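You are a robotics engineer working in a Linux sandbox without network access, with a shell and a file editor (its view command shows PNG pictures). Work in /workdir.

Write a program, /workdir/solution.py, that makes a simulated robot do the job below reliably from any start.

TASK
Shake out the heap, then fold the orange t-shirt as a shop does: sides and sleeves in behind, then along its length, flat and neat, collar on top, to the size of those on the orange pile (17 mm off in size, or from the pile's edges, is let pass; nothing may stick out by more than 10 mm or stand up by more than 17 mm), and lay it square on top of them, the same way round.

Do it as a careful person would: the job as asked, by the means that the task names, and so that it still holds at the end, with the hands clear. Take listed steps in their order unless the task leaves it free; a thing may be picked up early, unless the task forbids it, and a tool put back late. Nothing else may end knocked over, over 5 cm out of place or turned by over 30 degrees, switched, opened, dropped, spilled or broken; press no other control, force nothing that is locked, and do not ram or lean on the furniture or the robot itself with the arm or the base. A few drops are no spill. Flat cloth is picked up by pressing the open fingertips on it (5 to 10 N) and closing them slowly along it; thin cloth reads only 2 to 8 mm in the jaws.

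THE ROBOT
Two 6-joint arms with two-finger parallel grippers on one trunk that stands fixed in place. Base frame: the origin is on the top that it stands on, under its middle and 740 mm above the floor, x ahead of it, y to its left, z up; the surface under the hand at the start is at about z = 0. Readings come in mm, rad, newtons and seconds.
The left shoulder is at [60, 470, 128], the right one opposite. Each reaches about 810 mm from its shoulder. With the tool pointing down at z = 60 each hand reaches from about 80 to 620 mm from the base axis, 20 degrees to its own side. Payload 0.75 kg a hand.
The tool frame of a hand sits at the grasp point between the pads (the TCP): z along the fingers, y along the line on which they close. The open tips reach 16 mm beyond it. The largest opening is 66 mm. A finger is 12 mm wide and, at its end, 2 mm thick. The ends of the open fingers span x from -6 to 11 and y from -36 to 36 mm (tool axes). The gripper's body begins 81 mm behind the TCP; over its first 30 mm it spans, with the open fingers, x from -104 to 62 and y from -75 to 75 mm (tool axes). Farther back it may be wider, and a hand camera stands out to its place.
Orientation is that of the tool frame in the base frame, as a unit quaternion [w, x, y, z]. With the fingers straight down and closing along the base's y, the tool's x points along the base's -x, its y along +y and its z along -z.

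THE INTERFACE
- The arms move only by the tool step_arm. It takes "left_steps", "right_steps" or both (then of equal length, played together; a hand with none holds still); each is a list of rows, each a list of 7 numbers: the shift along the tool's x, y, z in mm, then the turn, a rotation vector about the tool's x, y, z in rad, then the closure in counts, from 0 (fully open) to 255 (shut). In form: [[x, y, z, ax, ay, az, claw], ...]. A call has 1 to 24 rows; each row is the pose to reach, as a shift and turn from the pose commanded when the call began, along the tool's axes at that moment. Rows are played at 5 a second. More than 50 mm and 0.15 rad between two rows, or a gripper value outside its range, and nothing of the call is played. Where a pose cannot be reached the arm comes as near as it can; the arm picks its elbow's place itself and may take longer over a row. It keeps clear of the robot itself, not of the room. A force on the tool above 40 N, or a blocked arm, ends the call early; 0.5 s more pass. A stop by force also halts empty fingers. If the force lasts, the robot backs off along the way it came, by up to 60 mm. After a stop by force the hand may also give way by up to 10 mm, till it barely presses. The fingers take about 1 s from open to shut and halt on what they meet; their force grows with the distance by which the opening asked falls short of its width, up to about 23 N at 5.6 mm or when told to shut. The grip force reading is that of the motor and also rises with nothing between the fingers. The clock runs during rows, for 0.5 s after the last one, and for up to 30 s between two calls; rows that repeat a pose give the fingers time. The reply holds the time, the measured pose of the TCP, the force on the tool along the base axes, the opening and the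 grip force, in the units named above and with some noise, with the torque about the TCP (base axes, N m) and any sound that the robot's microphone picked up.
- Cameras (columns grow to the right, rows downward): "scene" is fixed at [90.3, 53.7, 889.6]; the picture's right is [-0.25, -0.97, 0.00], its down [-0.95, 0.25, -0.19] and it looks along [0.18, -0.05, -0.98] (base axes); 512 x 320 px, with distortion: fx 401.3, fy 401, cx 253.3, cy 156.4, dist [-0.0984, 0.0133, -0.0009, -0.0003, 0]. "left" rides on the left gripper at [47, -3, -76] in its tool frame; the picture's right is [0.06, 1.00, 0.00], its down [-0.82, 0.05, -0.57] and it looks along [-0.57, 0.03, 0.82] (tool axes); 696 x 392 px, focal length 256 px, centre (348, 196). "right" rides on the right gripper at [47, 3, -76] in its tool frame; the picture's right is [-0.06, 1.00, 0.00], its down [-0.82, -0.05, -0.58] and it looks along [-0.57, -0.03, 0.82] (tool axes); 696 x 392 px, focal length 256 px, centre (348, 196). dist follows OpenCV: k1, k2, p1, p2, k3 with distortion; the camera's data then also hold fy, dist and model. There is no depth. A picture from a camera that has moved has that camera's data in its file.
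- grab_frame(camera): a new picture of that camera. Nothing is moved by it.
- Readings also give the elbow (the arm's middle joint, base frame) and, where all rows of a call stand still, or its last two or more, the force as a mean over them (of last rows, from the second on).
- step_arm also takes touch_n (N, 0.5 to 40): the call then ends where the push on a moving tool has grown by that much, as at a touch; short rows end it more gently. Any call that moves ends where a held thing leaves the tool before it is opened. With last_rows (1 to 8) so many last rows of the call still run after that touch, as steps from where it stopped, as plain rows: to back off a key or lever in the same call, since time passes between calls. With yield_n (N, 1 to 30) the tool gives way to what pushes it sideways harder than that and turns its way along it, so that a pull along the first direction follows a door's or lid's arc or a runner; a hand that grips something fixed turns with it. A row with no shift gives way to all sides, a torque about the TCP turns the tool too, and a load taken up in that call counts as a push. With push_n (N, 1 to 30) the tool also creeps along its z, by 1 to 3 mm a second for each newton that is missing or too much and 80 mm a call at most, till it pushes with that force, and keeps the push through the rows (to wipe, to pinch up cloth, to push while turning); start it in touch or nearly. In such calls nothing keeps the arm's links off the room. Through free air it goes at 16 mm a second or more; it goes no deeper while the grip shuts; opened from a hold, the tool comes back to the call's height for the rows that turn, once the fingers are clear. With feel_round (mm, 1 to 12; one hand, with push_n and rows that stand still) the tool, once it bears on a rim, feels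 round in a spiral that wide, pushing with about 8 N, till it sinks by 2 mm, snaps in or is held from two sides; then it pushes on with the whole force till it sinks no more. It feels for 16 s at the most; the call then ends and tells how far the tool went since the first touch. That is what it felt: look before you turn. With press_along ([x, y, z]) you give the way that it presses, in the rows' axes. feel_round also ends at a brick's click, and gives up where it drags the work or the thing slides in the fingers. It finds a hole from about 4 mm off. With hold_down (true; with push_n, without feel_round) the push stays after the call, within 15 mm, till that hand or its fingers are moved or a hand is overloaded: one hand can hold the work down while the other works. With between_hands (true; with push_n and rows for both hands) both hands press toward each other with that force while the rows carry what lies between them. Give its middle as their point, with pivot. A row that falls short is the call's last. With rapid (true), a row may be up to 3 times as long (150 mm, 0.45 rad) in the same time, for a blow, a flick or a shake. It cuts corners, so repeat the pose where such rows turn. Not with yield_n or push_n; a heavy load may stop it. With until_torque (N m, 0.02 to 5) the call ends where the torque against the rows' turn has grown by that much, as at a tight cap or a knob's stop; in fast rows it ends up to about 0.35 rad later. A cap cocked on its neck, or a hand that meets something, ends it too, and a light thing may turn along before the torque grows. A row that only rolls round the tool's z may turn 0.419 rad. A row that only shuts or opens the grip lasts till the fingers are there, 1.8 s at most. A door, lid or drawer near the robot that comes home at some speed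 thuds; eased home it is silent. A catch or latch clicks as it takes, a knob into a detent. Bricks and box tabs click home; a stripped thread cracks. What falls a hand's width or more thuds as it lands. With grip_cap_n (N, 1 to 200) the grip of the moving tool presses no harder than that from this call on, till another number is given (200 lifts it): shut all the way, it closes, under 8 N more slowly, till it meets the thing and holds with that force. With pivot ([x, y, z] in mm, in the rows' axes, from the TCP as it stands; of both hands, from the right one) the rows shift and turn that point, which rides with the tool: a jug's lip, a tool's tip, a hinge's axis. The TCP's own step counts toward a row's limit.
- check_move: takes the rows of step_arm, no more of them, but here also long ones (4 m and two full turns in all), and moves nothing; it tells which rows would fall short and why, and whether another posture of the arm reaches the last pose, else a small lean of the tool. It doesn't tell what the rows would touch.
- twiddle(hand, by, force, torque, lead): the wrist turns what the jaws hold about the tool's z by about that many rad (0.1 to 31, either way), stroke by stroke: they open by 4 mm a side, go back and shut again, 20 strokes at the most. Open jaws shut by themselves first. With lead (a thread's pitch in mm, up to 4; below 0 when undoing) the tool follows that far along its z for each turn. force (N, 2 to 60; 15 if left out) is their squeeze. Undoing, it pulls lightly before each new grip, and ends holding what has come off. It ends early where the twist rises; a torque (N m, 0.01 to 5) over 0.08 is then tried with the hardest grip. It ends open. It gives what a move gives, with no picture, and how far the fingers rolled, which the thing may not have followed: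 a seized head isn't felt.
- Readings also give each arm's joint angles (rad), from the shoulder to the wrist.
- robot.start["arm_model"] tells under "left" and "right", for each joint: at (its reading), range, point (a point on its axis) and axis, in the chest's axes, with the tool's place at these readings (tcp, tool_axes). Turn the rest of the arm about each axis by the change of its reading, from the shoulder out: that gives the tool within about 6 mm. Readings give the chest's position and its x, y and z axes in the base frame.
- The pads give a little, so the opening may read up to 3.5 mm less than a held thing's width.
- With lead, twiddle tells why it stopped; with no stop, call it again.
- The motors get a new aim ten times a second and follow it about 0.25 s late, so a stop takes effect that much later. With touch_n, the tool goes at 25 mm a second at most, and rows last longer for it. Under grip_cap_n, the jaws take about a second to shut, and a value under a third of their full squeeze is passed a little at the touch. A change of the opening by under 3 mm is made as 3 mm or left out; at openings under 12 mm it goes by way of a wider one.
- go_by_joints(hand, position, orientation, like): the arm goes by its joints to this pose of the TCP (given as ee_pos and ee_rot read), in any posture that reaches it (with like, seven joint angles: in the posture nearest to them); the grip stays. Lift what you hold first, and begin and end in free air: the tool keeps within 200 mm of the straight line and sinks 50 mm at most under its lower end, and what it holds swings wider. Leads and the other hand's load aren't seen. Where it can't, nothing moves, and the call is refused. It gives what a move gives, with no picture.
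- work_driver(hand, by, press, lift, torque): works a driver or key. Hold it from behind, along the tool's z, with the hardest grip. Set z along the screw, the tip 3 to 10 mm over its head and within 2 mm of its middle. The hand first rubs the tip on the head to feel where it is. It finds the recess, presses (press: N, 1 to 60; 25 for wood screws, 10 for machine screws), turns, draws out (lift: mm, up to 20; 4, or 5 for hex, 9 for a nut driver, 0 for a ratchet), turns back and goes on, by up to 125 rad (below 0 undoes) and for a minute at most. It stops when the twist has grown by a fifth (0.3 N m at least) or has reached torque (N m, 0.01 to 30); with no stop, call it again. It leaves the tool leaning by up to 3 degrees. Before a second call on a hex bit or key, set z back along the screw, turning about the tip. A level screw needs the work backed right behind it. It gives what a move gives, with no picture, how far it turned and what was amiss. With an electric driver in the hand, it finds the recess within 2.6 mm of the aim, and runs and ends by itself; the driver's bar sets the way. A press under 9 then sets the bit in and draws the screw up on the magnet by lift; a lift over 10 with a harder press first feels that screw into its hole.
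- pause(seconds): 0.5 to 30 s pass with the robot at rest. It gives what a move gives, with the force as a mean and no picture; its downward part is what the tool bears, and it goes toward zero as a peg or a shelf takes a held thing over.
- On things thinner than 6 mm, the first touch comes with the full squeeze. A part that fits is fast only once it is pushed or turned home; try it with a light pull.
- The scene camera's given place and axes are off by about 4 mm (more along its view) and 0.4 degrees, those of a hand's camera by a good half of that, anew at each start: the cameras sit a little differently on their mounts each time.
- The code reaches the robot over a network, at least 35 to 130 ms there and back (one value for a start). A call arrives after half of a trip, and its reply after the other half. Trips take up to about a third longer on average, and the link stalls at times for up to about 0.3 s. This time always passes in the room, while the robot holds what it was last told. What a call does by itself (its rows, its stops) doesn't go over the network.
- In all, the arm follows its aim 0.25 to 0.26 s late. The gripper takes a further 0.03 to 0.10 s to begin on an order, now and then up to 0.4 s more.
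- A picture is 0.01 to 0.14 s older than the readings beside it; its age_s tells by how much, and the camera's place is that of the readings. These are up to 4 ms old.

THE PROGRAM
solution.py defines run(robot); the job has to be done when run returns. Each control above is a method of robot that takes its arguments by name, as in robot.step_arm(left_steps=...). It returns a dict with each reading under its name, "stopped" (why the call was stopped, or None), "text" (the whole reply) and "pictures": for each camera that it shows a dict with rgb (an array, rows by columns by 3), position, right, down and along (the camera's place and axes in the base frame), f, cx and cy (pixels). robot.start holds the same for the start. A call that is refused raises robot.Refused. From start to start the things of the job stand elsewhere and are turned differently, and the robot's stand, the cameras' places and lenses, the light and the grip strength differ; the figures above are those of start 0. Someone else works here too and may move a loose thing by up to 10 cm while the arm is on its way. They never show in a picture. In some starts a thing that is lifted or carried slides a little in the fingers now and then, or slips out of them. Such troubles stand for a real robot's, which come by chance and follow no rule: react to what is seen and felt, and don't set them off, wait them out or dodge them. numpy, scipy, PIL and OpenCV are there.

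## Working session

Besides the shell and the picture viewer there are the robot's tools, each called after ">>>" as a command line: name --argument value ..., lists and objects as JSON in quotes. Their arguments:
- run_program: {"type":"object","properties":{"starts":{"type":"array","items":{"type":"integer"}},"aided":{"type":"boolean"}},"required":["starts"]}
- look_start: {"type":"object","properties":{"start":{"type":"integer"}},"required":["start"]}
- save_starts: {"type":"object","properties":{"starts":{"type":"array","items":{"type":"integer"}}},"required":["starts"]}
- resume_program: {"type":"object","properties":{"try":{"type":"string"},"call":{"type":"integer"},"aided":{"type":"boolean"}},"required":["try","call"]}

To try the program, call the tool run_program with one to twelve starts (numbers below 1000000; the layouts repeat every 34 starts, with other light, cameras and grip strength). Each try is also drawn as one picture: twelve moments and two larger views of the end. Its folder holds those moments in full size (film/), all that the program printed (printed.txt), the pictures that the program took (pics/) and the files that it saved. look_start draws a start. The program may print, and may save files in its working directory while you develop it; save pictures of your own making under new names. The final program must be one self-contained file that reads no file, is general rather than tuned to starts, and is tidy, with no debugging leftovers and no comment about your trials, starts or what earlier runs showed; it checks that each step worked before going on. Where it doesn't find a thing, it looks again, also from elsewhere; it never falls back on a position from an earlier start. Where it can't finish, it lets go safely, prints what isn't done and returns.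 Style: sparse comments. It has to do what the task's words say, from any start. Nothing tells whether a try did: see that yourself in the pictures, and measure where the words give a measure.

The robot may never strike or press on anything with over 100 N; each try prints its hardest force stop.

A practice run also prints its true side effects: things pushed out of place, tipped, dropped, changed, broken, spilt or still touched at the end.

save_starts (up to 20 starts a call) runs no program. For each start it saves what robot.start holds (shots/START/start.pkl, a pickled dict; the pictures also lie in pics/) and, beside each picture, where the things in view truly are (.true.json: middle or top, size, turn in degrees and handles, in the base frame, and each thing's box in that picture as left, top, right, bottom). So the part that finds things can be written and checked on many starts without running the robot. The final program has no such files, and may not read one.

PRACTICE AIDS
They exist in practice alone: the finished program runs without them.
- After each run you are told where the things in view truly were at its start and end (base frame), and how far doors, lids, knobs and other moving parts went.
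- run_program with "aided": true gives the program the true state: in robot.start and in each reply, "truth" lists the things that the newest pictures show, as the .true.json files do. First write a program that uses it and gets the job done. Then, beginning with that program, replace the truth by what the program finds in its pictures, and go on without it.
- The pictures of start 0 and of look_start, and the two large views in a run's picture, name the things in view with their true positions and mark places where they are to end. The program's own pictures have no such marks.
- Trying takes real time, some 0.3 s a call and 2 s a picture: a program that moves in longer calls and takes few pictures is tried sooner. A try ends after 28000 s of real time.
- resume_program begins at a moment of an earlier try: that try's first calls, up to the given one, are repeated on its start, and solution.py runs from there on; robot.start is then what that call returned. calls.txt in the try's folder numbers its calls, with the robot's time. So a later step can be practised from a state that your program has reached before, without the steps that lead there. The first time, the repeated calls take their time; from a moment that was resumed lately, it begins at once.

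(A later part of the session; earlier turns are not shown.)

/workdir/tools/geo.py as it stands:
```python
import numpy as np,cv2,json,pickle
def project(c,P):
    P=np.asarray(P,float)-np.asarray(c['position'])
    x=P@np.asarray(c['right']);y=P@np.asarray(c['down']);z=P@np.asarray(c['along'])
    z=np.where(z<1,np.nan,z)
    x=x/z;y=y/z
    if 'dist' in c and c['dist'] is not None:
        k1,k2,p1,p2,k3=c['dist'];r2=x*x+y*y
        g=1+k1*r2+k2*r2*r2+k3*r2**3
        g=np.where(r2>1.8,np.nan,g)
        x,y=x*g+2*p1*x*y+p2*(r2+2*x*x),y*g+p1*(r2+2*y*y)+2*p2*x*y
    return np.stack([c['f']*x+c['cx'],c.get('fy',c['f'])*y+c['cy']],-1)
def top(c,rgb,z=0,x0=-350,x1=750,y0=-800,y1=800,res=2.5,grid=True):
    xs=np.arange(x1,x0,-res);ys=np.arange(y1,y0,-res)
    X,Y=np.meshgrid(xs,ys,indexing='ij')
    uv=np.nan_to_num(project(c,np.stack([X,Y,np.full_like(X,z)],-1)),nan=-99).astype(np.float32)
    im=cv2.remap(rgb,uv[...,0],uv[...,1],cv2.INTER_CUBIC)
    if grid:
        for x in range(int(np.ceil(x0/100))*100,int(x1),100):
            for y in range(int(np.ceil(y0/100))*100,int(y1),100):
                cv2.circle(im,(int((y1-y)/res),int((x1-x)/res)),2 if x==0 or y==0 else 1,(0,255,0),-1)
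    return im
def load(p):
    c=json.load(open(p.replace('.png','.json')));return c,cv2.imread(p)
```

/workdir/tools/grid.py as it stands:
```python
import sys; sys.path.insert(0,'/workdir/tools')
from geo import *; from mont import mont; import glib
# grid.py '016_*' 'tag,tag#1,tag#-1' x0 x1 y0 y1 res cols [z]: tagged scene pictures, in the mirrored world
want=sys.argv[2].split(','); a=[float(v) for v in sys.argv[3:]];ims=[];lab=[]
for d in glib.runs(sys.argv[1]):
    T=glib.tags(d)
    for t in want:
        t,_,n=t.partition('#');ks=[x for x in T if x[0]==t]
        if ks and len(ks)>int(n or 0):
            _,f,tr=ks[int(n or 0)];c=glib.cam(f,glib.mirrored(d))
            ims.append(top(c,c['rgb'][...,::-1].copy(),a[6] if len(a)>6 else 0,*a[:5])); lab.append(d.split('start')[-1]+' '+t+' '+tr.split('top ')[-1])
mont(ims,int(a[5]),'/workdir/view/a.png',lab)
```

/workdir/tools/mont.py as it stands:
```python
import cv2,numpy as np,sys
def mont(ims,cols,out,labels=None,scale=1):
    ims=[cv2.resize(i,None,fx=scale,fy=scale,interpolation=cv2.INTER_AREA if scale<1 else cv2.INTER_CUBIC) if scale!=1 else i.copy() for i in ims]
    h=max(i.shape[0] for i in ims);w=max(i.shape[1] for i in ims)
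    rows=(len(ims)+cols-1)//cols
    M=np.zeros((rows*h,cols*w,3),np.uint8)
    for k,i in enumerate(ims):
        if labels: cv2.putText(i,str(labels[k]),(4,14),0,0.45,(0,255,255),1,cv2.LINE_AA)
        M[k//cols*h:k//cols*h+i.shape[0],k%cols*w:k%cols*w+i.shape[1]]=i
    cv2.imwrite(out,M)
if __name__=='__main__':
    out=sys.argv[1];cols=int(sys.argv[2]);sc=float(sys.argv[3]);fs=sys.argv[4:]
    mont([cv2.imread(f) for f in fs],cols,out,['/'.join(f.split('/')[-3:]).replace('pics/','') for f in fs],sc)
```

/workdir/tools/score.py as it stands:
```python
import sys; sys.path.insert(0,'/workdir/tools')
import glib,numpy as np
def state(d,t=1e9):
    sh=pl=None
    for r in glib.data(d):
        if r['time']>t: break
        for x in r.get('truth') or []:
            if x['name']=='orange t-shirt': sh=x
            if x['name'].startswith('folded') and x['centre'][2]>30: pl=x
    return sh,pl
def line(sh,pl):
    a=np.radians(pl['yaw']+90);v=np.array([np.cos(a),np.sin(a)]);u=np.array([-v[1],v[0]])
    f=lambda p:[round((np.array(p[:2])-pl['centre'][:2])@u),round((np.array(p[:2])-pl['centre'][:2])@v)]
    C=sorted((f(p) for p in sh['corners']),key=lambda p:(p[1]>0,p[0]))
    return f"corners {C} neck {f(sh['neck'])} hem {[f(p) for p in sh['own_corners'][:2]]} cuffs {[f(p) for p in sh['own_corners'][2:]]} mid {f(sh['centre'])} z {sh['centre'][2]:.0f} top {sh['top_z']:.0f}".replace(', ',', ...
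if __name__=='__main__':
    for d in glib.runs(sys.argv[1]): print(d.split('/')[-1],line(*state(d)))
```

```bash
cd /workdir; sed -n '/def shake_out/,/def flat_shirt/p' src/g_batch3/f_job.py; echo ------; sed -n '/def shake_out/,/def flat_shirt/p' src/g_batch2/f_job.py; cat g/z_variants.txt; cat runs/024_start204/log.txt | grep -v '^    ' | tail -50
```

```text
    def shake_out(self):
        """Lifts the heap by its farthest ends, shakes it and lays it down; the left hand keeps its end."""
        view, outline = self.look(8)
        tag("heap")  # DEBUG
        ends, sites = sorted(farthest_ends(outline), key=lambda p: -p[1]), {}
        for h, p, q in zip(HANDS, ends, ends[::-1]):
            middle = corner(view, p)
            inward = unit(unit(middle - p) + unit(q - p))
            sites[h] = Site(middle - 18 * inward, inward, pitch=0.3, depth=18, skew=0.7)
        self.grab(view, sites, 70)
        F = self.shaken_at

        def pair(centre, apart, z):
            return {h: self.aim(h, xyz(centre + SIDE[h] * apart / 2 * F.u, z), tool(F.yaw - 1.5 * SIDE[h], 0.6)) for h in HANDS}

        middle, top = np.mean(ends, 0), F.at(34, 103)
        forward = np.clip(200 - middle[0], 0, 150) * X
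        self.move({h: self.aim(h, self.cmd[h].tip + xyz(forward, 60), self.cmd[h].R) for h in HANDS},
                  pair((middle + forward + top) / 2, max(300, norm(ends[0] - ends[1])), 260), pair(top, 400, 400), pair(top, 460, 410))
        self.shake((0, 0, -70), (0, 0, 0), (0, 0, -70))
        self.move(*[pair(F.at(0, t), 460, z) for t, z in ((-15, 350), (-5, 315), (136, 216), (248, 160))])
        self.holding.discard("right")
        self.move({"right": self.cmd["right"].but(grip=OPEN, by=xyz(-3 * F.u, 3))})

    def spread(self):
        """Takes the hem's corner under the held cuff, shakes the shirt between the two and lays it out flat."""
        view, outline = self.look(hands=("right",))
        tag("dropped")  # DEBUG
        s, t = self.shaken_at.of(outline)
        tip = outline[np.argmax(0.5 * s - t)]
        n = turned(unit(corner(view, tip, 60) - tip), math.pi / 4)
        hem, out = seen(view.edge(tip - 45 * left_of(n) + 30 * n, -n, 30, 70), "the hem")
        side = seen(view.rim(hem - 14 * out, -left_of(out), 90), "the hem's corner")
        self.grab(view, {"right": Site(side + 14 * out + 16 * left_of(out), -out, 1)}, 40)
        F = self.spread_at

        def hang(s, hem, cuff, lean=0.0, pitch=0.3, apart=312):
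            span = math.sqrt(apart**2 - norm(vec(*hem) - cuff) ** 2)
            return {"right": self.aim("right", xyz(F.at(s, hem[0]), hem[1]), swung(edge_tool(F.yaw + math.pi / 2, 1, 0.5 + pitch), F.v, lean)),
                    "left": self.aim("left", xyz(F.at(s + span, cuff[0]), cuff[1]), swung(tool(F.yaw - math.pi / 2, pitch), F.v, lean))}

        self.move(hang(0, (-60, 220), (60, 260), apart=295), hang(-45, (20, 505), (20, 419), pitch=0.5))
        self.shake(*[xyz(k * 50 * F.v, -10) for k in (-1, 1, -1, 1)], *[(0, 0, z) for z in (0, -90, 0, -90)])
        far, tilt = self.farthest_out(F, 270, (305, 460), (0, 470)), 0.3
        z, rise = 425 + 150 * tilt, 312 * math.sin(0.27 - tilt)
        self.move(hang(0, (far, z), (far, z + rise), 0.5), *[
            hang(0, (far - (far + 143) * k**0.85, (z - 20) * (1 - k) + 14), (far - (far + 235) * k**0.85, (z - 20 + rise) * (1 - k) + 14),
                 0.5 * (1 - k), 0.3 * (1 - k), 312 - 8 * k) for k in np.linspace(0.1, 1, 7)])
        self.release({"right": -F.u, "left": unit(F.u - 0.5 * F.v)}, 26)

    def flat_shirt(self, guess):
------
    def shake_out(self):
        """Lifts the heap by its farthest ends, shakes it and lays it down; the left hand keeps its end."""
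        view, outline = self.look(8)
        tag("heap")  # DEBUG
        ends, sites = sorted(farthest_ends(outline), key=lambda p: -p[1]), {}
        for h, p, q in zip(HANDS, ends, ends[::-1]):
            middle = corner(view, p)
            inward = unit(unit(middle - p) + unit(q - p))
            sites[h] = Site(middle - 18 * inward, inward, pitch=0.3, depth=18, skew=0.7)
        self.grab(view, sites, 70)
        F = self.shaken_at

        def pair(centre, apart, z):
            return {h: self.aim(h, xyz(centre + SIDE[h] * apart / 2 * F.u, z), tool(F.yaw - 1.5 * SIDE[h], 0.6)) for h in HANDS}

        middle, top = np.mean(ends, 0), F.at(34, 103)
        forward = np.clip(200 - middle[0], 0, 150) * X
        self.move({h: self.aim(h, self.cmd[h].tip + xyz(forward, 60), self.cmd[h].R) for h in HANDS},
                  pair((middle + forward + top) / 2, max(300, norm(ends[0] - ends[1])), 260), pair(top, 400, 400), pair(top, 460, 410))
        self.shake((0, 0, -70), (0, 0, 0), (0, 0, -70))
        self.move(*[pair(F.at(0, t), 460, z) for t, z in ((-15, 350), (-5, 315), (136, 216), (248, 160))])
        self.holding.discard("right")
        self.move({"right": self.cmd["right"].but(grip=OPEN, by=xyz(-3 * F.u, 3))})

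    def spread(self):
        """Takes the hem's corner under the held cuff, shakes the shirt between the two and lays it out flat."""
        view, outline = self.look(hands=("right",))
        tag("dropped")  # DEBUG
        s, t = self.shaken_at.of(outline)
        tip = outline[np.argmax(0.5 * s - t)]
        n = turned(unit(corner(view, tip, 60) - tip), math.pi / 4)
        hem, out = seen(view.edge(tip - 45 * left_of(n) + 30 * n, -n, 30, 70), "the hem")
        side = seen(view.rim(hem - 14 * out, -left_of(out), 90), "the hem's corner")
        self.grab(view, {"right": Site(side + 14 * out + 16 * left_of(out), -out, 1)}, 40)
        F = self.spread_at

        def hang(s, hem, cuff, lean=0.0, pitch=0.3, apart=312):
            span = math.sqrt(apart**2 - norm(vec(*hem) - cuff) ** 2)
            return {"right": self.aim("right", xyz(F.at(s, hem[0]), hem[1]), swung(edge_tool(F.yaw + math.pi / 2, 1, 0.5 + pitch), F.v, lean)),
                    "left": self.aim("left", xyz(F.at(s + span, cuff[0]), cuff[1]), swung(tool(F.yaw - math.pi / 2, pitch), F.v, lean))}

        self.move(hang(0, (-60, 220), (60, 260), apart=295), hang(-45, (20, 505), (20, 419), pitch=0.5))
        self.shake(*[xyz(k * 50 * F.v, -10) for k in (-1, 1, -1, 1)], *[(0, 0, z) for z in (0, -90, 0, -90)])
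        far, tilt = self.farthest_out(F, 270, 0, 305), 0.3
        z, rise = 425 + 150 * tilt, 312 * math.sin(0.27 - tilt)
        self.move(hang(0, (far, z), (far, z + rise), 0.5), *[
            hang(0, (far - (far + 143) * k**0.85, (z - 20) * (1 - k) + 14), (far - (far + 235) * k**0.85, (z - 20 + rise) * (1 - k) + 14),
                 0.5 * (1 - k), 0.3 * (1 - k), 312 - 8 * k) for k in np.linspace(0.1, 1, 7)])
        self.release({"right": -F.u, "left": unit(F.u - 0.5 * F.v)}, 26)

    def flat_shirt(self, guess):
VARIANTS = [{'high': 130}, {'high': 290, 'cuff': 25, 'arc': 2.0}, {'high': 88, 'cuff': 38, 'apart': 8}, {'high': 170, 'cuff': 25, 'flip': 1.1, 'apart': 1}, {'high': 130, 'cuff': 38, 'arc': 2.0, 'loft': 0.6}, {'high': 170, 'flip': 1.1, 'angle': 0.8, 'taut': 5}, {'high': 88, 'cuff': 25, 'loft': 0.6, 'taut': 5, 'arc': 2.0}, {'high': 290, 'cuff': 38, 'flip': 1.1, 'angle': 0.8}, {'high': 88, 'loft': 0.95, 'apart': 8, 'angle': 0.8}, {'high': 170, 'cuff': 25, 'loft': 0.95, 'arc': 2.0, 'taut': 0}, {'high': 130, 'cuff': 38, 'apart': 1, 'tuck': 0.9}, {'high': 130, 'cuff': 25, 'tuck': 0.9, 'apart': 8}]
IDS = {26279: 0, 33724: 1, 32466: 2, 28411: 3, 27981: 4, 33116: 5, 27752: 6, 24569: 7, 34100: 8, 27156: 9, 27668: 10, 28972: 11}
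[t=195.6 r=1100] 17r ['push_n'] | l [260,127,13] e[-1,-1,-9] op 3.1 F[0,6,11] | r [165,71,13] e[7,4,-5] op 5.0 F[-1,-11,8]
[t=197.0 r=1111] 1r  | l [251,121,30] e[0,10,-9] op 2.9 F[-1,0,-5] | r [173,73,30] e[0,-6,-21] op 2.4 F[1,-1,-2]
GRIP left op 2.9 in 19 side 0
GRIP right op 2.4 in 17 side 0
held [[407.0, 49.0], [397.0, -51.0]]
[t=199.2 r=1126] 7r  | l [212,236,200] e[2,4,-5] op 2.9 F[3,-4,-2] | r [119,183,200] e[1,0,-28] op 2.4 F[-1,19,3]
== dragged 12
moved [239.  11.] -0.004
[t=203.2 r=1157] 16r  | l [349,-35,40] e[2,7,6] op 2.9 F[-8,13,-1] | r [247,-70,40] e[0,3,4] op 2.4 F[0,2,3]
[t=204.2 r=1167] 2r  | l [349,-47,14] e[2,5,-2] op 2.9 F[5,-8,2] | r [249,-76,16] e[0,2,4] op 2.4 F[1,1,3]
== folded 13
[t=205.9 r=1179] 5r  | l [366,-84,24] e[4,9,5] op 27.6 F[-8,13,-1] | r [263,-107,29] e[0,0,-11] op 28.3 F[4,6,-3]
[t=207.1 r=1183] 3r  | l [366,-84,114] e[0,9,-25] op 27.6 F[0,0,-5] | r [263,-107,119] e[-2,-4,-16] op 28.3 F[0,-1,-5]
[t=212.0 r=1186] 20r  | l [300,530,250] e[5,7,-6] op 65.5 F[7,1,4] | r [300,-530,250] e[6,-1,-10] op 66.0 F[7,-2,3]
[t=216.7 r=1189] 20r  | l [78,239,362] e[3,9,-1] op 65.5 F[6,-2,6]
[t=221.2 r=1194] 18r  | l [300,530,250] e[4,6,-5] op 65.5 F[7,2,4]
pile hand [104. 258.] 0.038 scene [106. 258.] 0.083 0.93
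last stop 0.0 0.66
[t=227.2 r=1200] 24r  | l [31,306,185] e[2,6,1] op 43.7 F[1,0,3] | r [102,150,185] e[4,-3,-2] op 43.7 F[-4,-12,-3]
[t=229.0 r=1201] 5r  | l [9,316,94] e[3,6,0] op 43.7 F[0,1,4] | r [24,180,94] e[3,1,2] op 43.7 F[1,4,4]
[t=230.5 r=1205] 3r  | l [6,309,181] e[4,8,-7] op 43.7 F[0,0,-5] | r [24,180,183] e[1,1,-27] op 43.7 F[2,18,2]
[t=236.2 r=1210] 24r  | l [300,477,243] e[-2,6,0] op 66.0 F[-5,-1,-6] | r [347,-487,243] e[5,2,-8] op 66.0 F[8,0,3]
[t=237.3 r=1211] 2r  | l [300,530,250] e[-1,6,0] op 66.0 F[-5,-3,-6] | r [300,-530,250] e[4,-1,-8] op 66.0 F[7,0,4]
== stack 15
stack 227 181 [233. 117.] -2.73
tow run 70 lead 140 via [ 75 -75] cost 73 strain 20
[t=243.6 r=1217] 23r  | l [285,129,32] e[5,4,12] op 55.7 F[1,0,3] | r [160,70,32] e[0,2,5] op 56.4 F[0,2,4]
[t=247.9 r=1244] 17r ['push_n'] | l [290,126,13] e[7,-5,-10] op 6.7 F[3,-3,10] | r [158,69,13] e[3,9,-5] op 5.0 F[0,-6,9]
[t=248.7 r=1252] 1r  | l [289,120,25] e[-2,10,-14] op 6.5 F[0,-1,-5] | r [160,76,25] e[1,-4,-16] op 5.0 F[0,0,-1]
GRIP left op 6.5 in 23 side -1
GRIP right op 5.0 in 19 side 0
held [[23.0, -66.0], [24.0, 71.0]] sides [ 92. -90.]
[t=252.1 r=1278] 13r  | l [326,244,130] e[3,6,-8] op 6.0 F[7,-4,0] | r [175,231,130] e[4,-4,-2] op 4.3 F[-1,-16,-1]
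== towing 16
[t=255.5 r=1304] 13r  | l [174,338,130] e[4,7,-4] op 5.0 F[4,-4,2] | r [107,221,130] e[-1,-1,-23] op 4.1 F[0,8,-1]
== towing 17
[t=257.9 r=1327] 8r  | l [25,307,80] e[4,7,-1] op 5.0 F[0,0,4] | r [22,181,80] e[4,-3,-4] op 4.1 F[-2,-16,-2]
[t=258.9 r=1334] 2r  | l [20,300,70] e[3,6,-2] op 5.0 F[-1,1,5] | r [18,184,73] e[3,-3,-4] op 4.1 F[-1,-17,-2]
== landed 18
[t=260.8 r=1351] 5r  | r [20,157,86] e[0,-2,-27] op 35.5 F[2,16,0]
[t=262.0 r=1359] 3r  | r [20,157,176] e[-2,-2,-31] op 35.5 F[0,-2,-4]
[t=264.0 r=1372] 5r  | l [-8,298,82] e[8,9,-7] op 36.0 F[5,3,-3]
[t=265.2 r=1377] 3r  | l [-8,298,172] e[4,10,-12] op 36.0 F[0,-1,-4]
[t=270.9 r=1381] 24r  | l [301,503,246] e[-2,8,-9] op 65.5 F[-6,-1,-5] | r [323,-508,246] e[4,-2,-10] op 66.0 F[7,-2,4]
[t=271.8 r=1382] 1r  | l [300,530,250] e[-1,9,-10] op 65.5 F[-5,-3,-5] | r [300,-530,250] e[4,-1,-11] op 66.0 F[6,-2,4]
== laid 19
[t=276.6 r=1386] 20r  | l [78,239,362] e[4,10,-6] op 65.5 F[4,-3,5]
over [10.  4. -6.  2.]
[t=281.0 r=1390] 18r  | l [300,530,250] e[3,9,-8] op 65.5 F[7,2,5]
== end 20
```

```bash
cd /workdir; python3 tools/score.py '024_start204'; python3 tools/grid.py '024_start204,024_start216' 'dropped,flat#0,flat#1,flat#-1,flap,strip,dragged,folded,stack' -20 640 -520 320 2.0 5; cp view/a.png view/b.png; python3 tools/endv.py '024_start204' 'towing,landed,laid,over' 4; ls runs/024_start204 runs/024_start204/film
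```

```text
024_start204 corners [[-74,-97],[87,-95],[-70,116],[72,93]] neck [-31,122] hem [[18,83],[-59,69]] cuffs [[-53,-29],[-48,24]] mid [-9,-2] z 66 top 96
runs/024_start204:
calls.txt
data.jsonl
film
film.png
log.txt
pics
printed.txt
solution.py

runs/024_start204/film:
00_0s.png
01_13s.png
02_32s.png
03_57s.png
04_78s.png
05_105s.png
06_128s.png
07_163s.png
08_196s.png
09_236s.png
10_256s.png
11_281s.png
```

View /workdir/view/b.png

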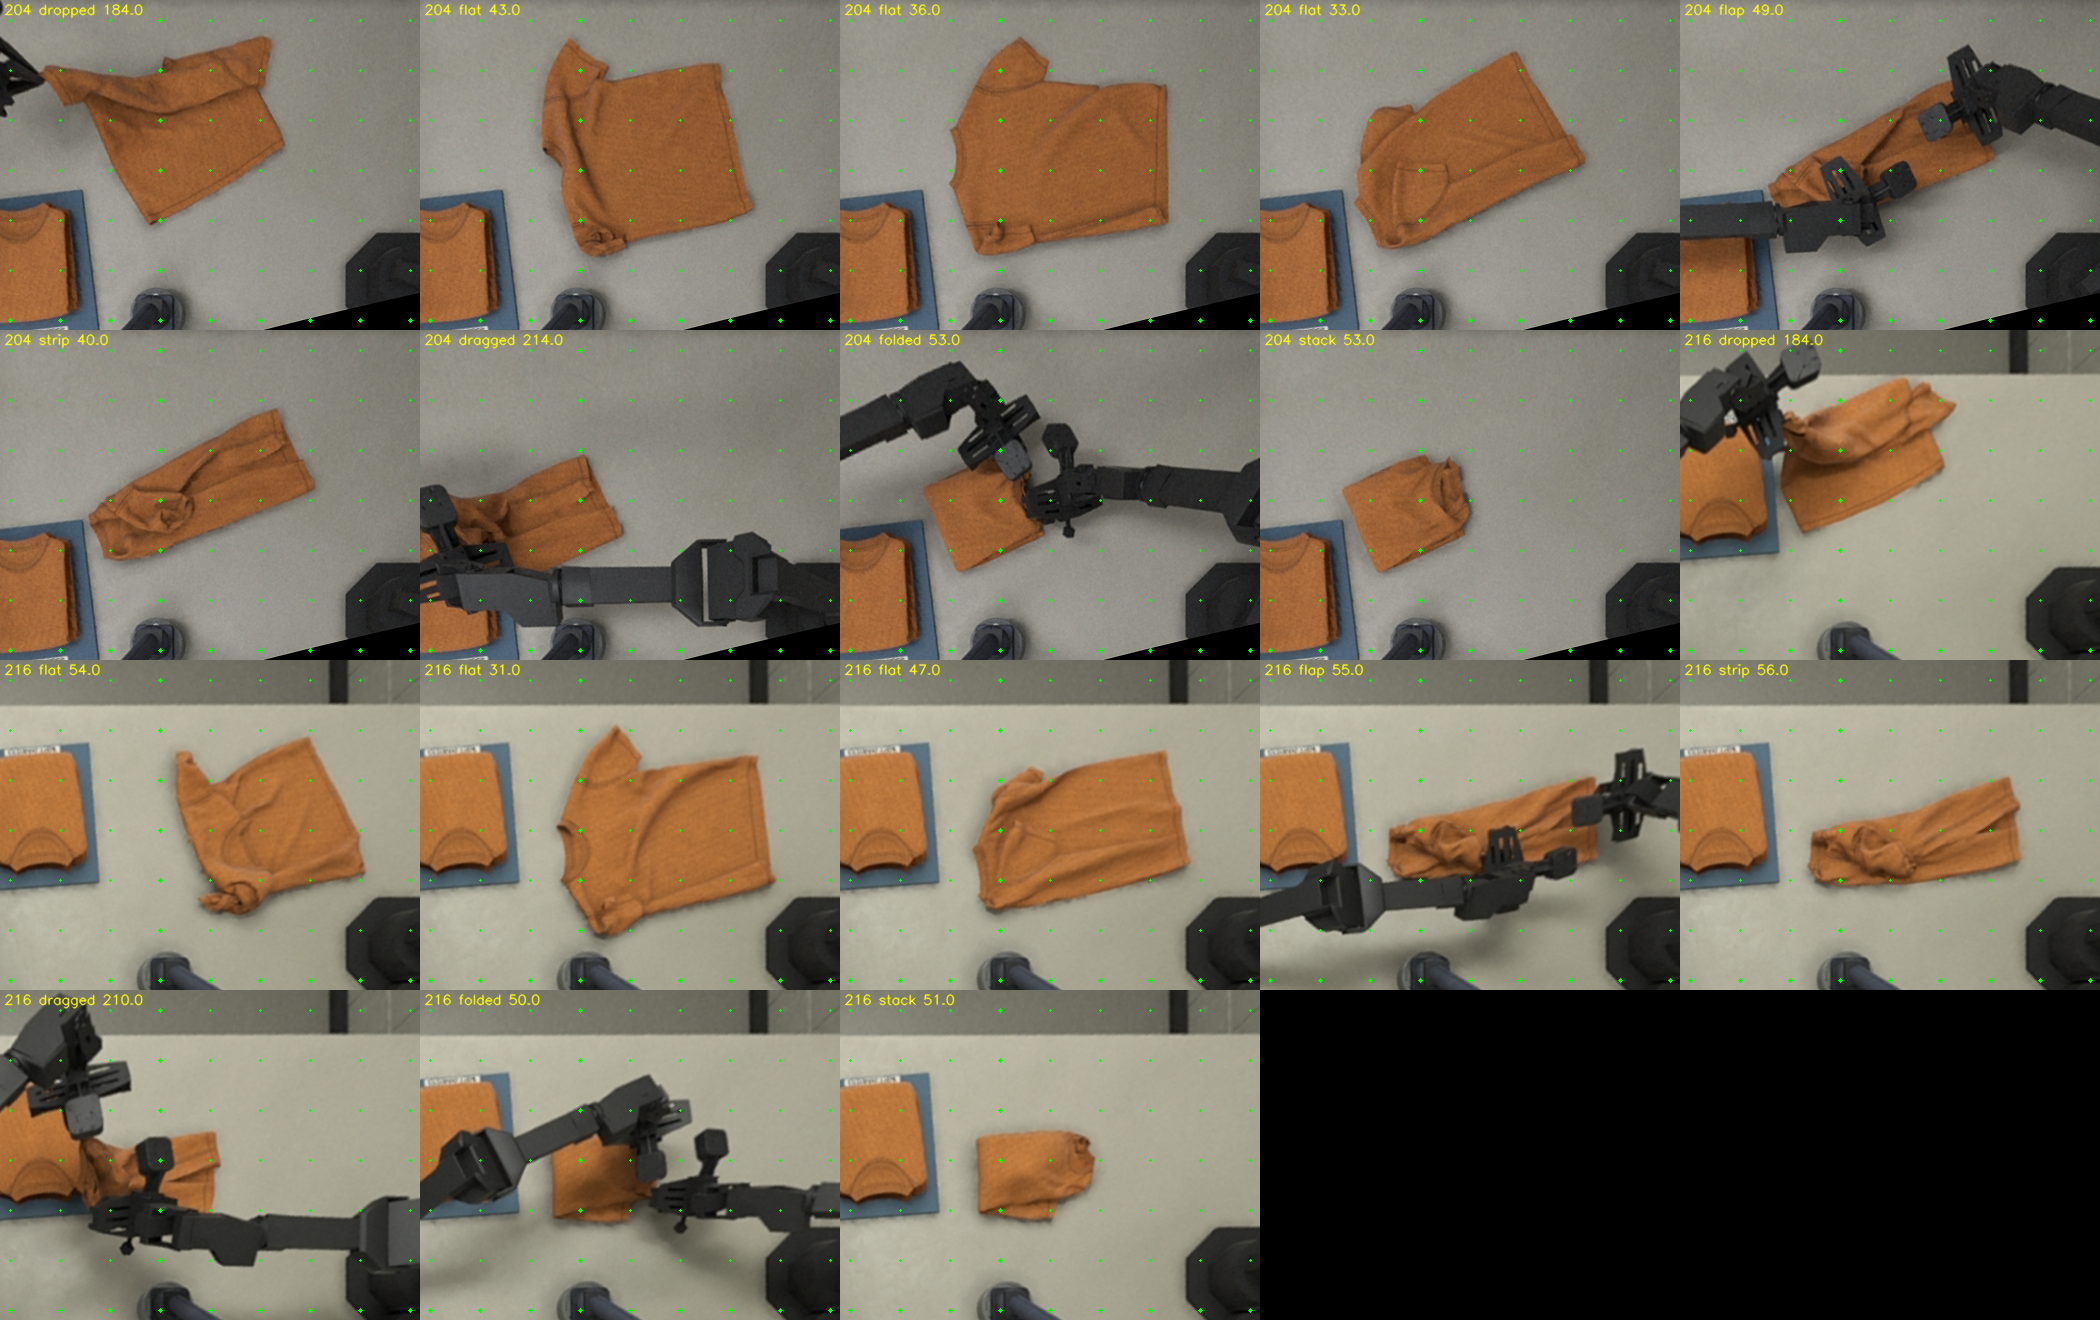

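View /workdir/view/a.png

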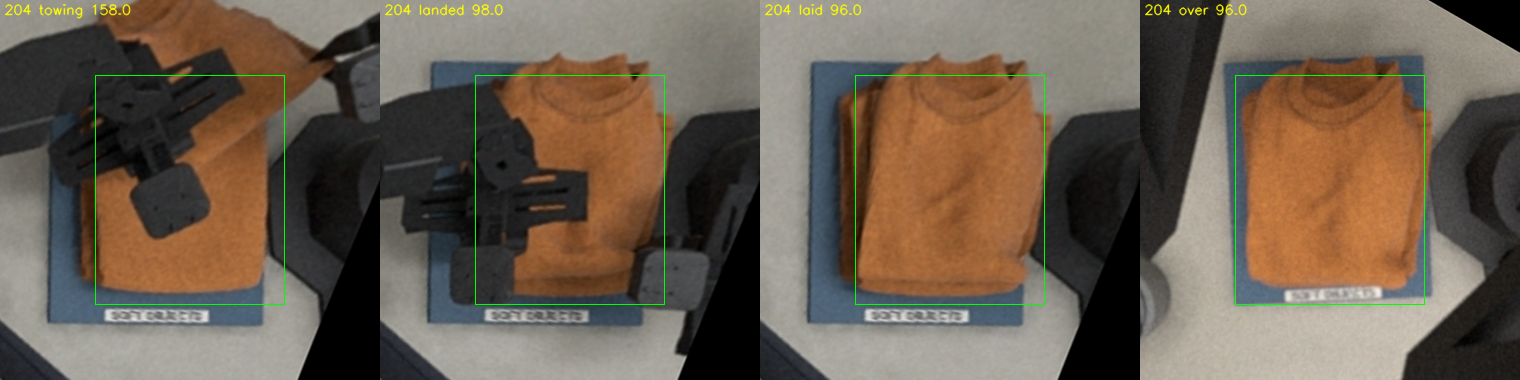

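```bash
cd /workdir; python3 tools/grid.py '020_*' 'flat#0,flat#-1,strip,stack' -20 640 -520 400 2.5 6; cp view/a.png view/b.png; diff <(sed -n '/def turn_over/,/def second_fold/p' src/g_batch2/f_job.py) <(sed -n '/def turn_over/,/def second_fold/p' g/f_job.py); sed -n '/def fold_line/,/def turn_over/p' src/g_batch3/f_job.py
```

```text
1c1
<     def turn_over(self, view, G, collar):
---
>     def turn_over(self, view, hem, seam):
3,7c3
<         inside = -G.of(collar)[1]
<         t = 48 - inside if 94 < inside < 112 else -55
<         hem, seam = (seen(view.rim(G.at(s, t), k * G.u, 220), "the shirt's end") for s, k in ((0, -1), (180, 1)))
<         log("line", round(t), "collar", round(inside), "length", round(norm(hem - seam)))  # DEBUG
<         self.grab(view, line_sites(hem, seam, G.u), 40)
---
>         self.grab(view, line_sites(hem, seam, unit(seam - hem)), 40)
14c10
<         self.move(line(-10, 60, 400, 0))
---
>         self.move(line(-10, 60, 410, 0))
16,18c12,14
<         far = self.farthest_out(F, 245, 0, 400)
<         self.move(line(15, far - 5, 370, 0.3), line(15, far, 335, 0.3),
<                   *[line(15, far - (far + 77) * k**0.85, 320 * (1 - k) + 26, 0.3 + 0.2 * k) for k in np.linspace(0.1, 1, 6)])
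---
>         far = self.farthest_out(F, VAR["far"], (400, 360), (0, 360))
>         self.move(line(15, far, 385, 0.3), line(15, far - 8, 345, 0.3),
>                   *[line(15, far - 8 - (far + 69) * k**0.85, 325 * (1 - k) + 26, 0.3 + 0.2 * k) for k in np.linspace(0.1, 1, 6)])
24,26c20,30
<         view, outline, G, collar = self.flat_shirt(self.spread_at)
<         face_up = neckline(view, collar, G) > 0.02
<         log("neckline", round(neckline(view, collar, G), 4))  # DEBUG
---
>         for attempt in range(3):
>             view, outline, F, collar, fit = self.flat_shirt(self.spread_at)
>             if fit > 0.75 and F.of(collar)[0] > 405:
>                 break
>             log("respread", round(F.of(collar)[0]))  # DEBUG
>             if attempt == 2:
>                 raise Failed("the shirt does not come to lie flat")
>             self.take_far_side(view, outline, F)
>             self.spread()
>         face_up = neckline(view, collar, F) > 0.02
>         log("neckline", round(neckline(view, collar, F), 4))  # DEBUG
28,29c32,35
<             self.turn_over(view, G, collar)
<             view, outline, G, collar = self.flat_shirt(self.folded_at)
---
>             hem, seam = self.fold_line(view, outline, F, collar)
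>             log("line", np.round([F.of(p) for p in (hem, seam, collar)]).tolist(), "length", round(norm(hem - seam)))  # DEBUG
>             self.turn_over(view, hem, seam)
>             view, outline, F, collar, fit = self.flat_shirt(self.folded_at)
31,32c37,38
<             face_up = not face_up or neckline(view, collar, G) > 0.025
<             log("neckline", round(neckline(view, collar, G), 4))  # DEBUG
---
>             face_up = not face_up or neckline(view, collar, F) > 0.025
>             log("neckline", round(neckline(view, collar, F), 4))  # DEBUG
```

View /workdir/view/b.png

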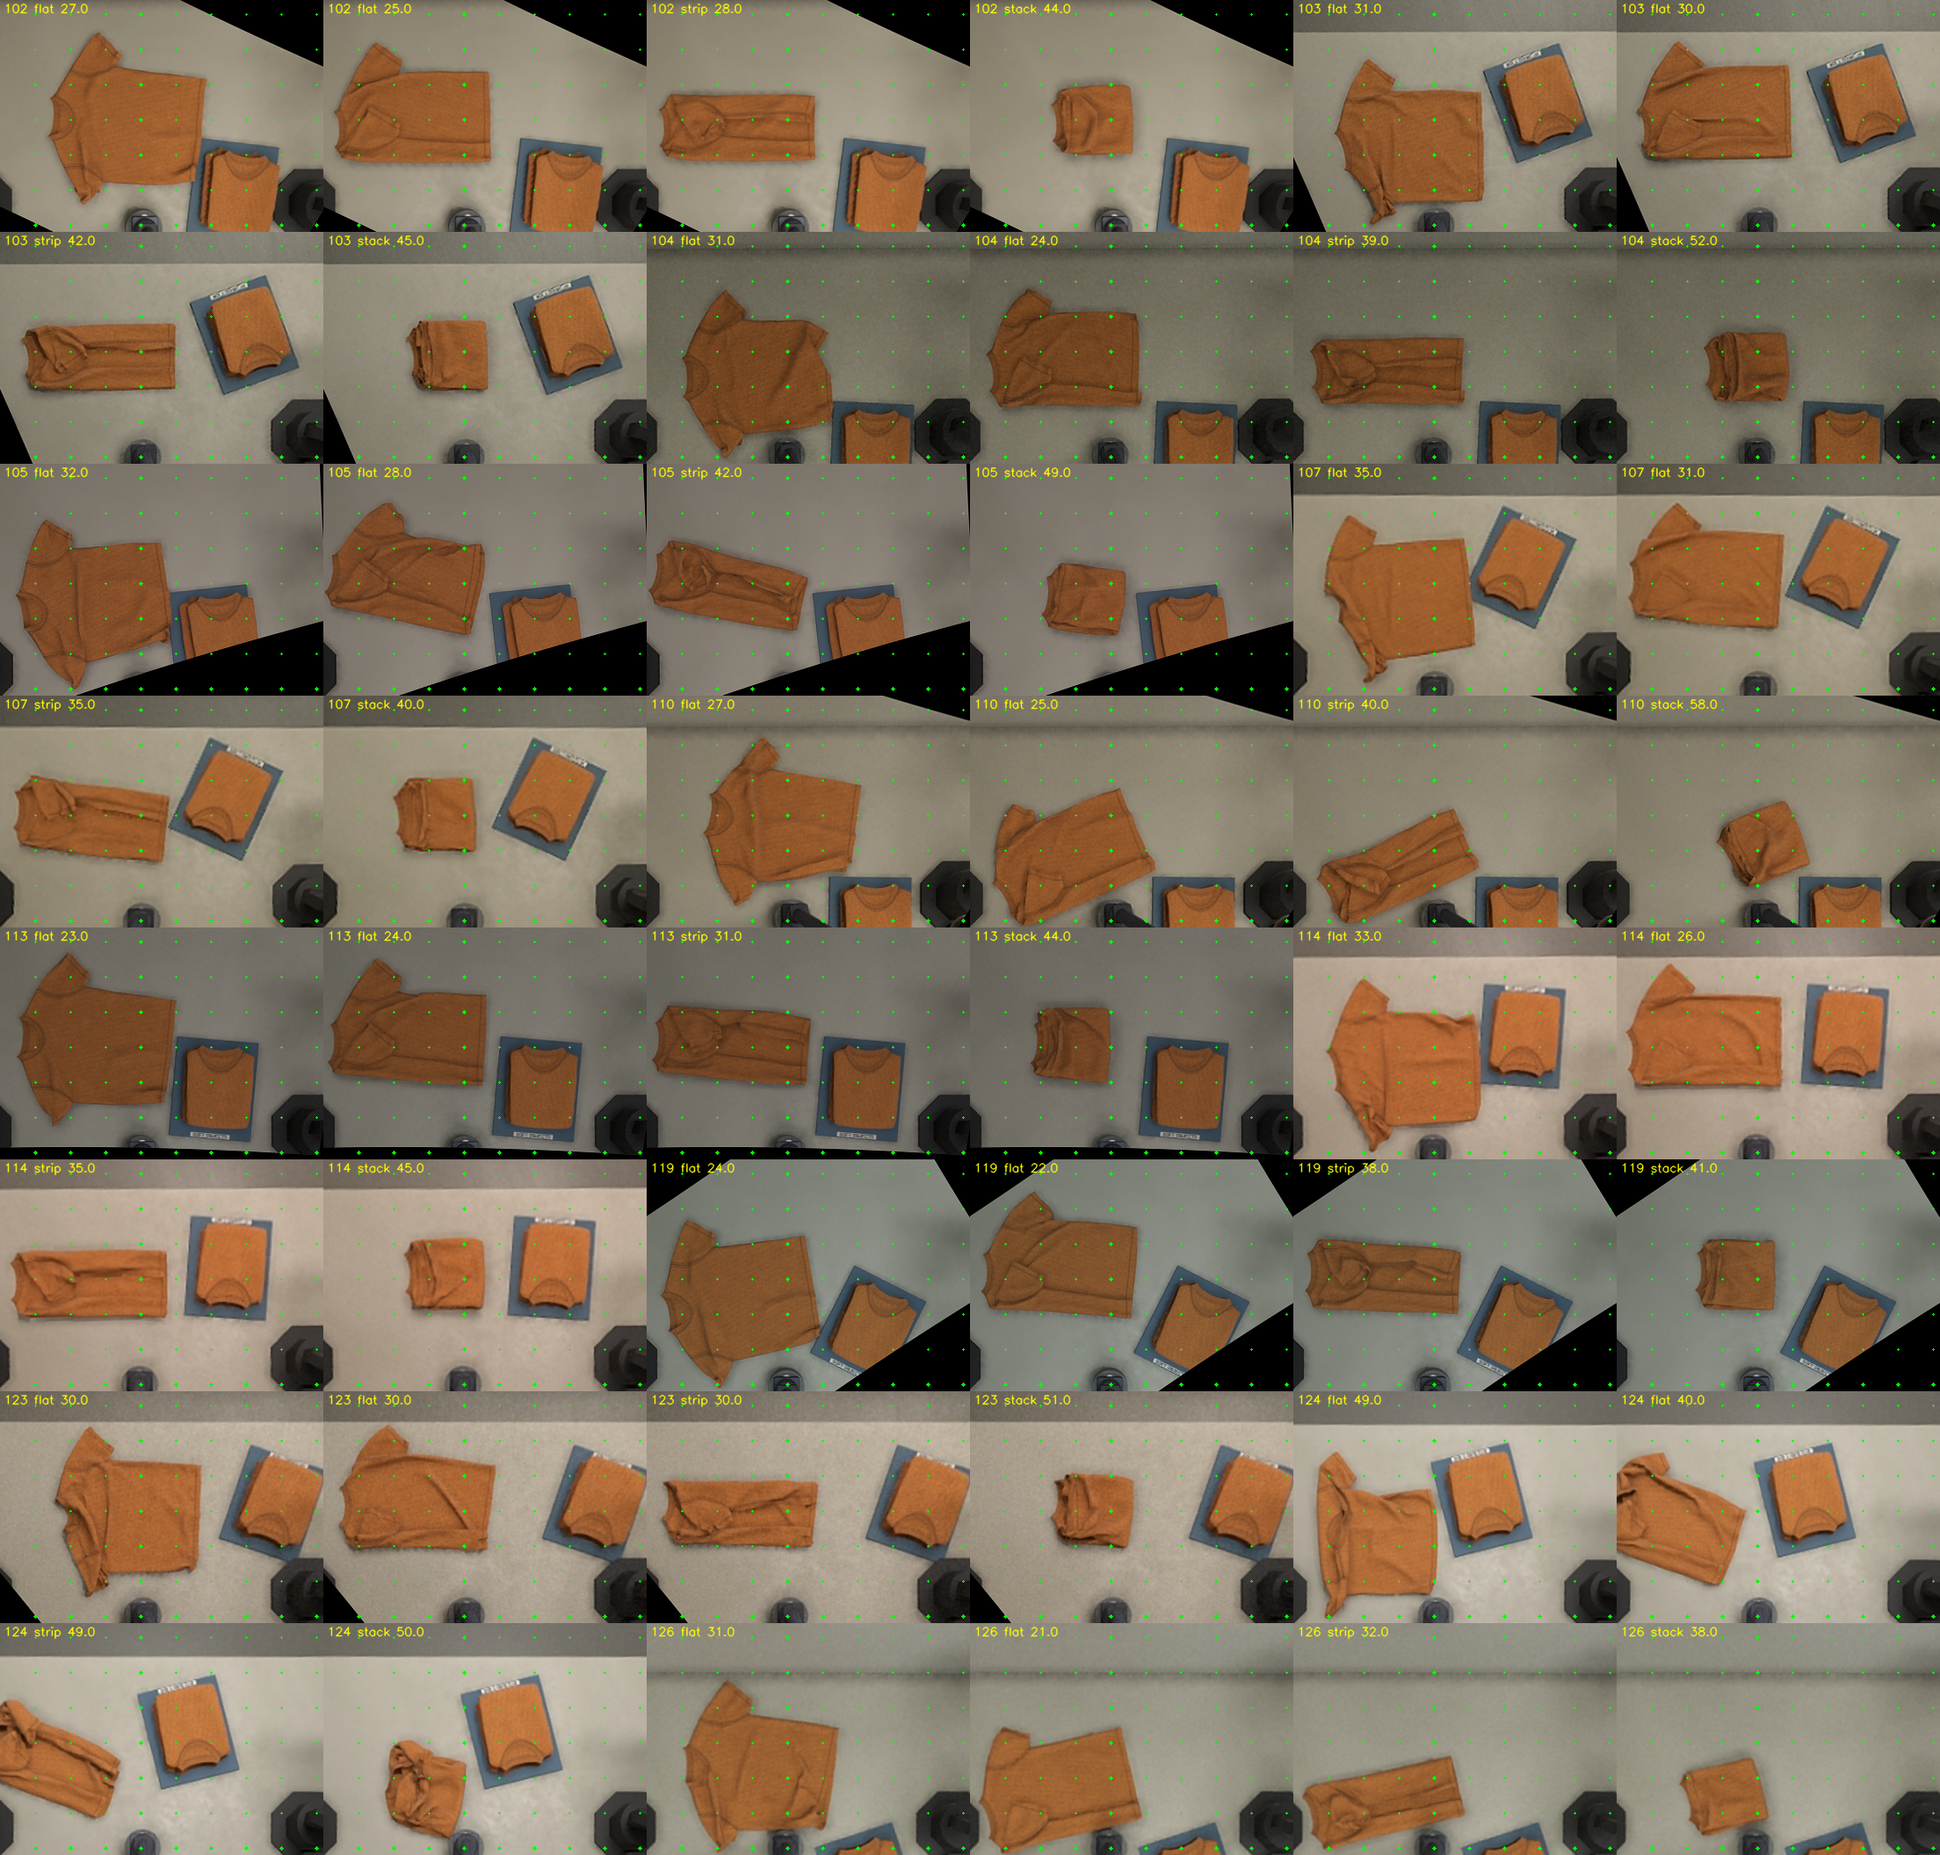

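```bash
cd /workdir; python3 tools/grid.py '020_start102,020_start104,020_start113,020_start103,020_start107,020_start124,022_start170,022_start172,022_start174,022_start171,022_start177,022_start182' 'heap,dropped,flat#0' -20 640 -480 480 3.0 6; cat tools/grid.py; ls runs/022_start171/pics | head -40
```

```text
import sys; sys.path.insert(0,'/workdir/tools')
from geo import *; from mont import mont; import glib
# grid.py '016_*' 'tag,tag#1,tag#-1' x0 x1 y0 y1 res cols [z]: tagged scene pictures, in the mirrored world
want=sys.argv[2].split(','); a=[float(v) for v in sys.argv[3:]];ims=[];lab=[]
for d in glib.runs(sys.argv[1]):
    T=glib.tags(d)
    for t in want:
        t,_,n=t.partition('#');ks=[x for x in T if x[0]==t]
        if ks and len(ks)>int(n or 0):
            _,f,tr=ks[int(n or 0)];c=glib.cam(f,glib.mirrored(d))
            ims.append(top(c,c['rgb'][...,::-1].copy(),a[6] if len(a)>6 else 0,*a[:5])); lab.append(d.split('start')[-1]+' '+t+' '+tr.split('top ')[-1])
mont(ims,int(a[5]),'/workdir/view/a.png',lab)
000_left.json
000_left.png
000_right.json
000_right.png
000_scene.json
000_scene.png
002_scene.json
002_scene.png
003_scene.json
003_scene.png
005_left.json
005_left.png
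008_scene.json
008_scene.png
009_scene.json
009_scene.png
012_left.json
012_left.png
014_left.json
014_left.png
017_left.json
017_left.png
018_right.json
018_right.png
022_left.json
022_left.png
023_right.json
023_right.png
031_scene.json
031_scene.png
034_right.json
034_right.png
038_right.json
038_right.png
049_scene.json
049_scene.png
052_right.json
052_right.png
053_left.json
053_left.png
```

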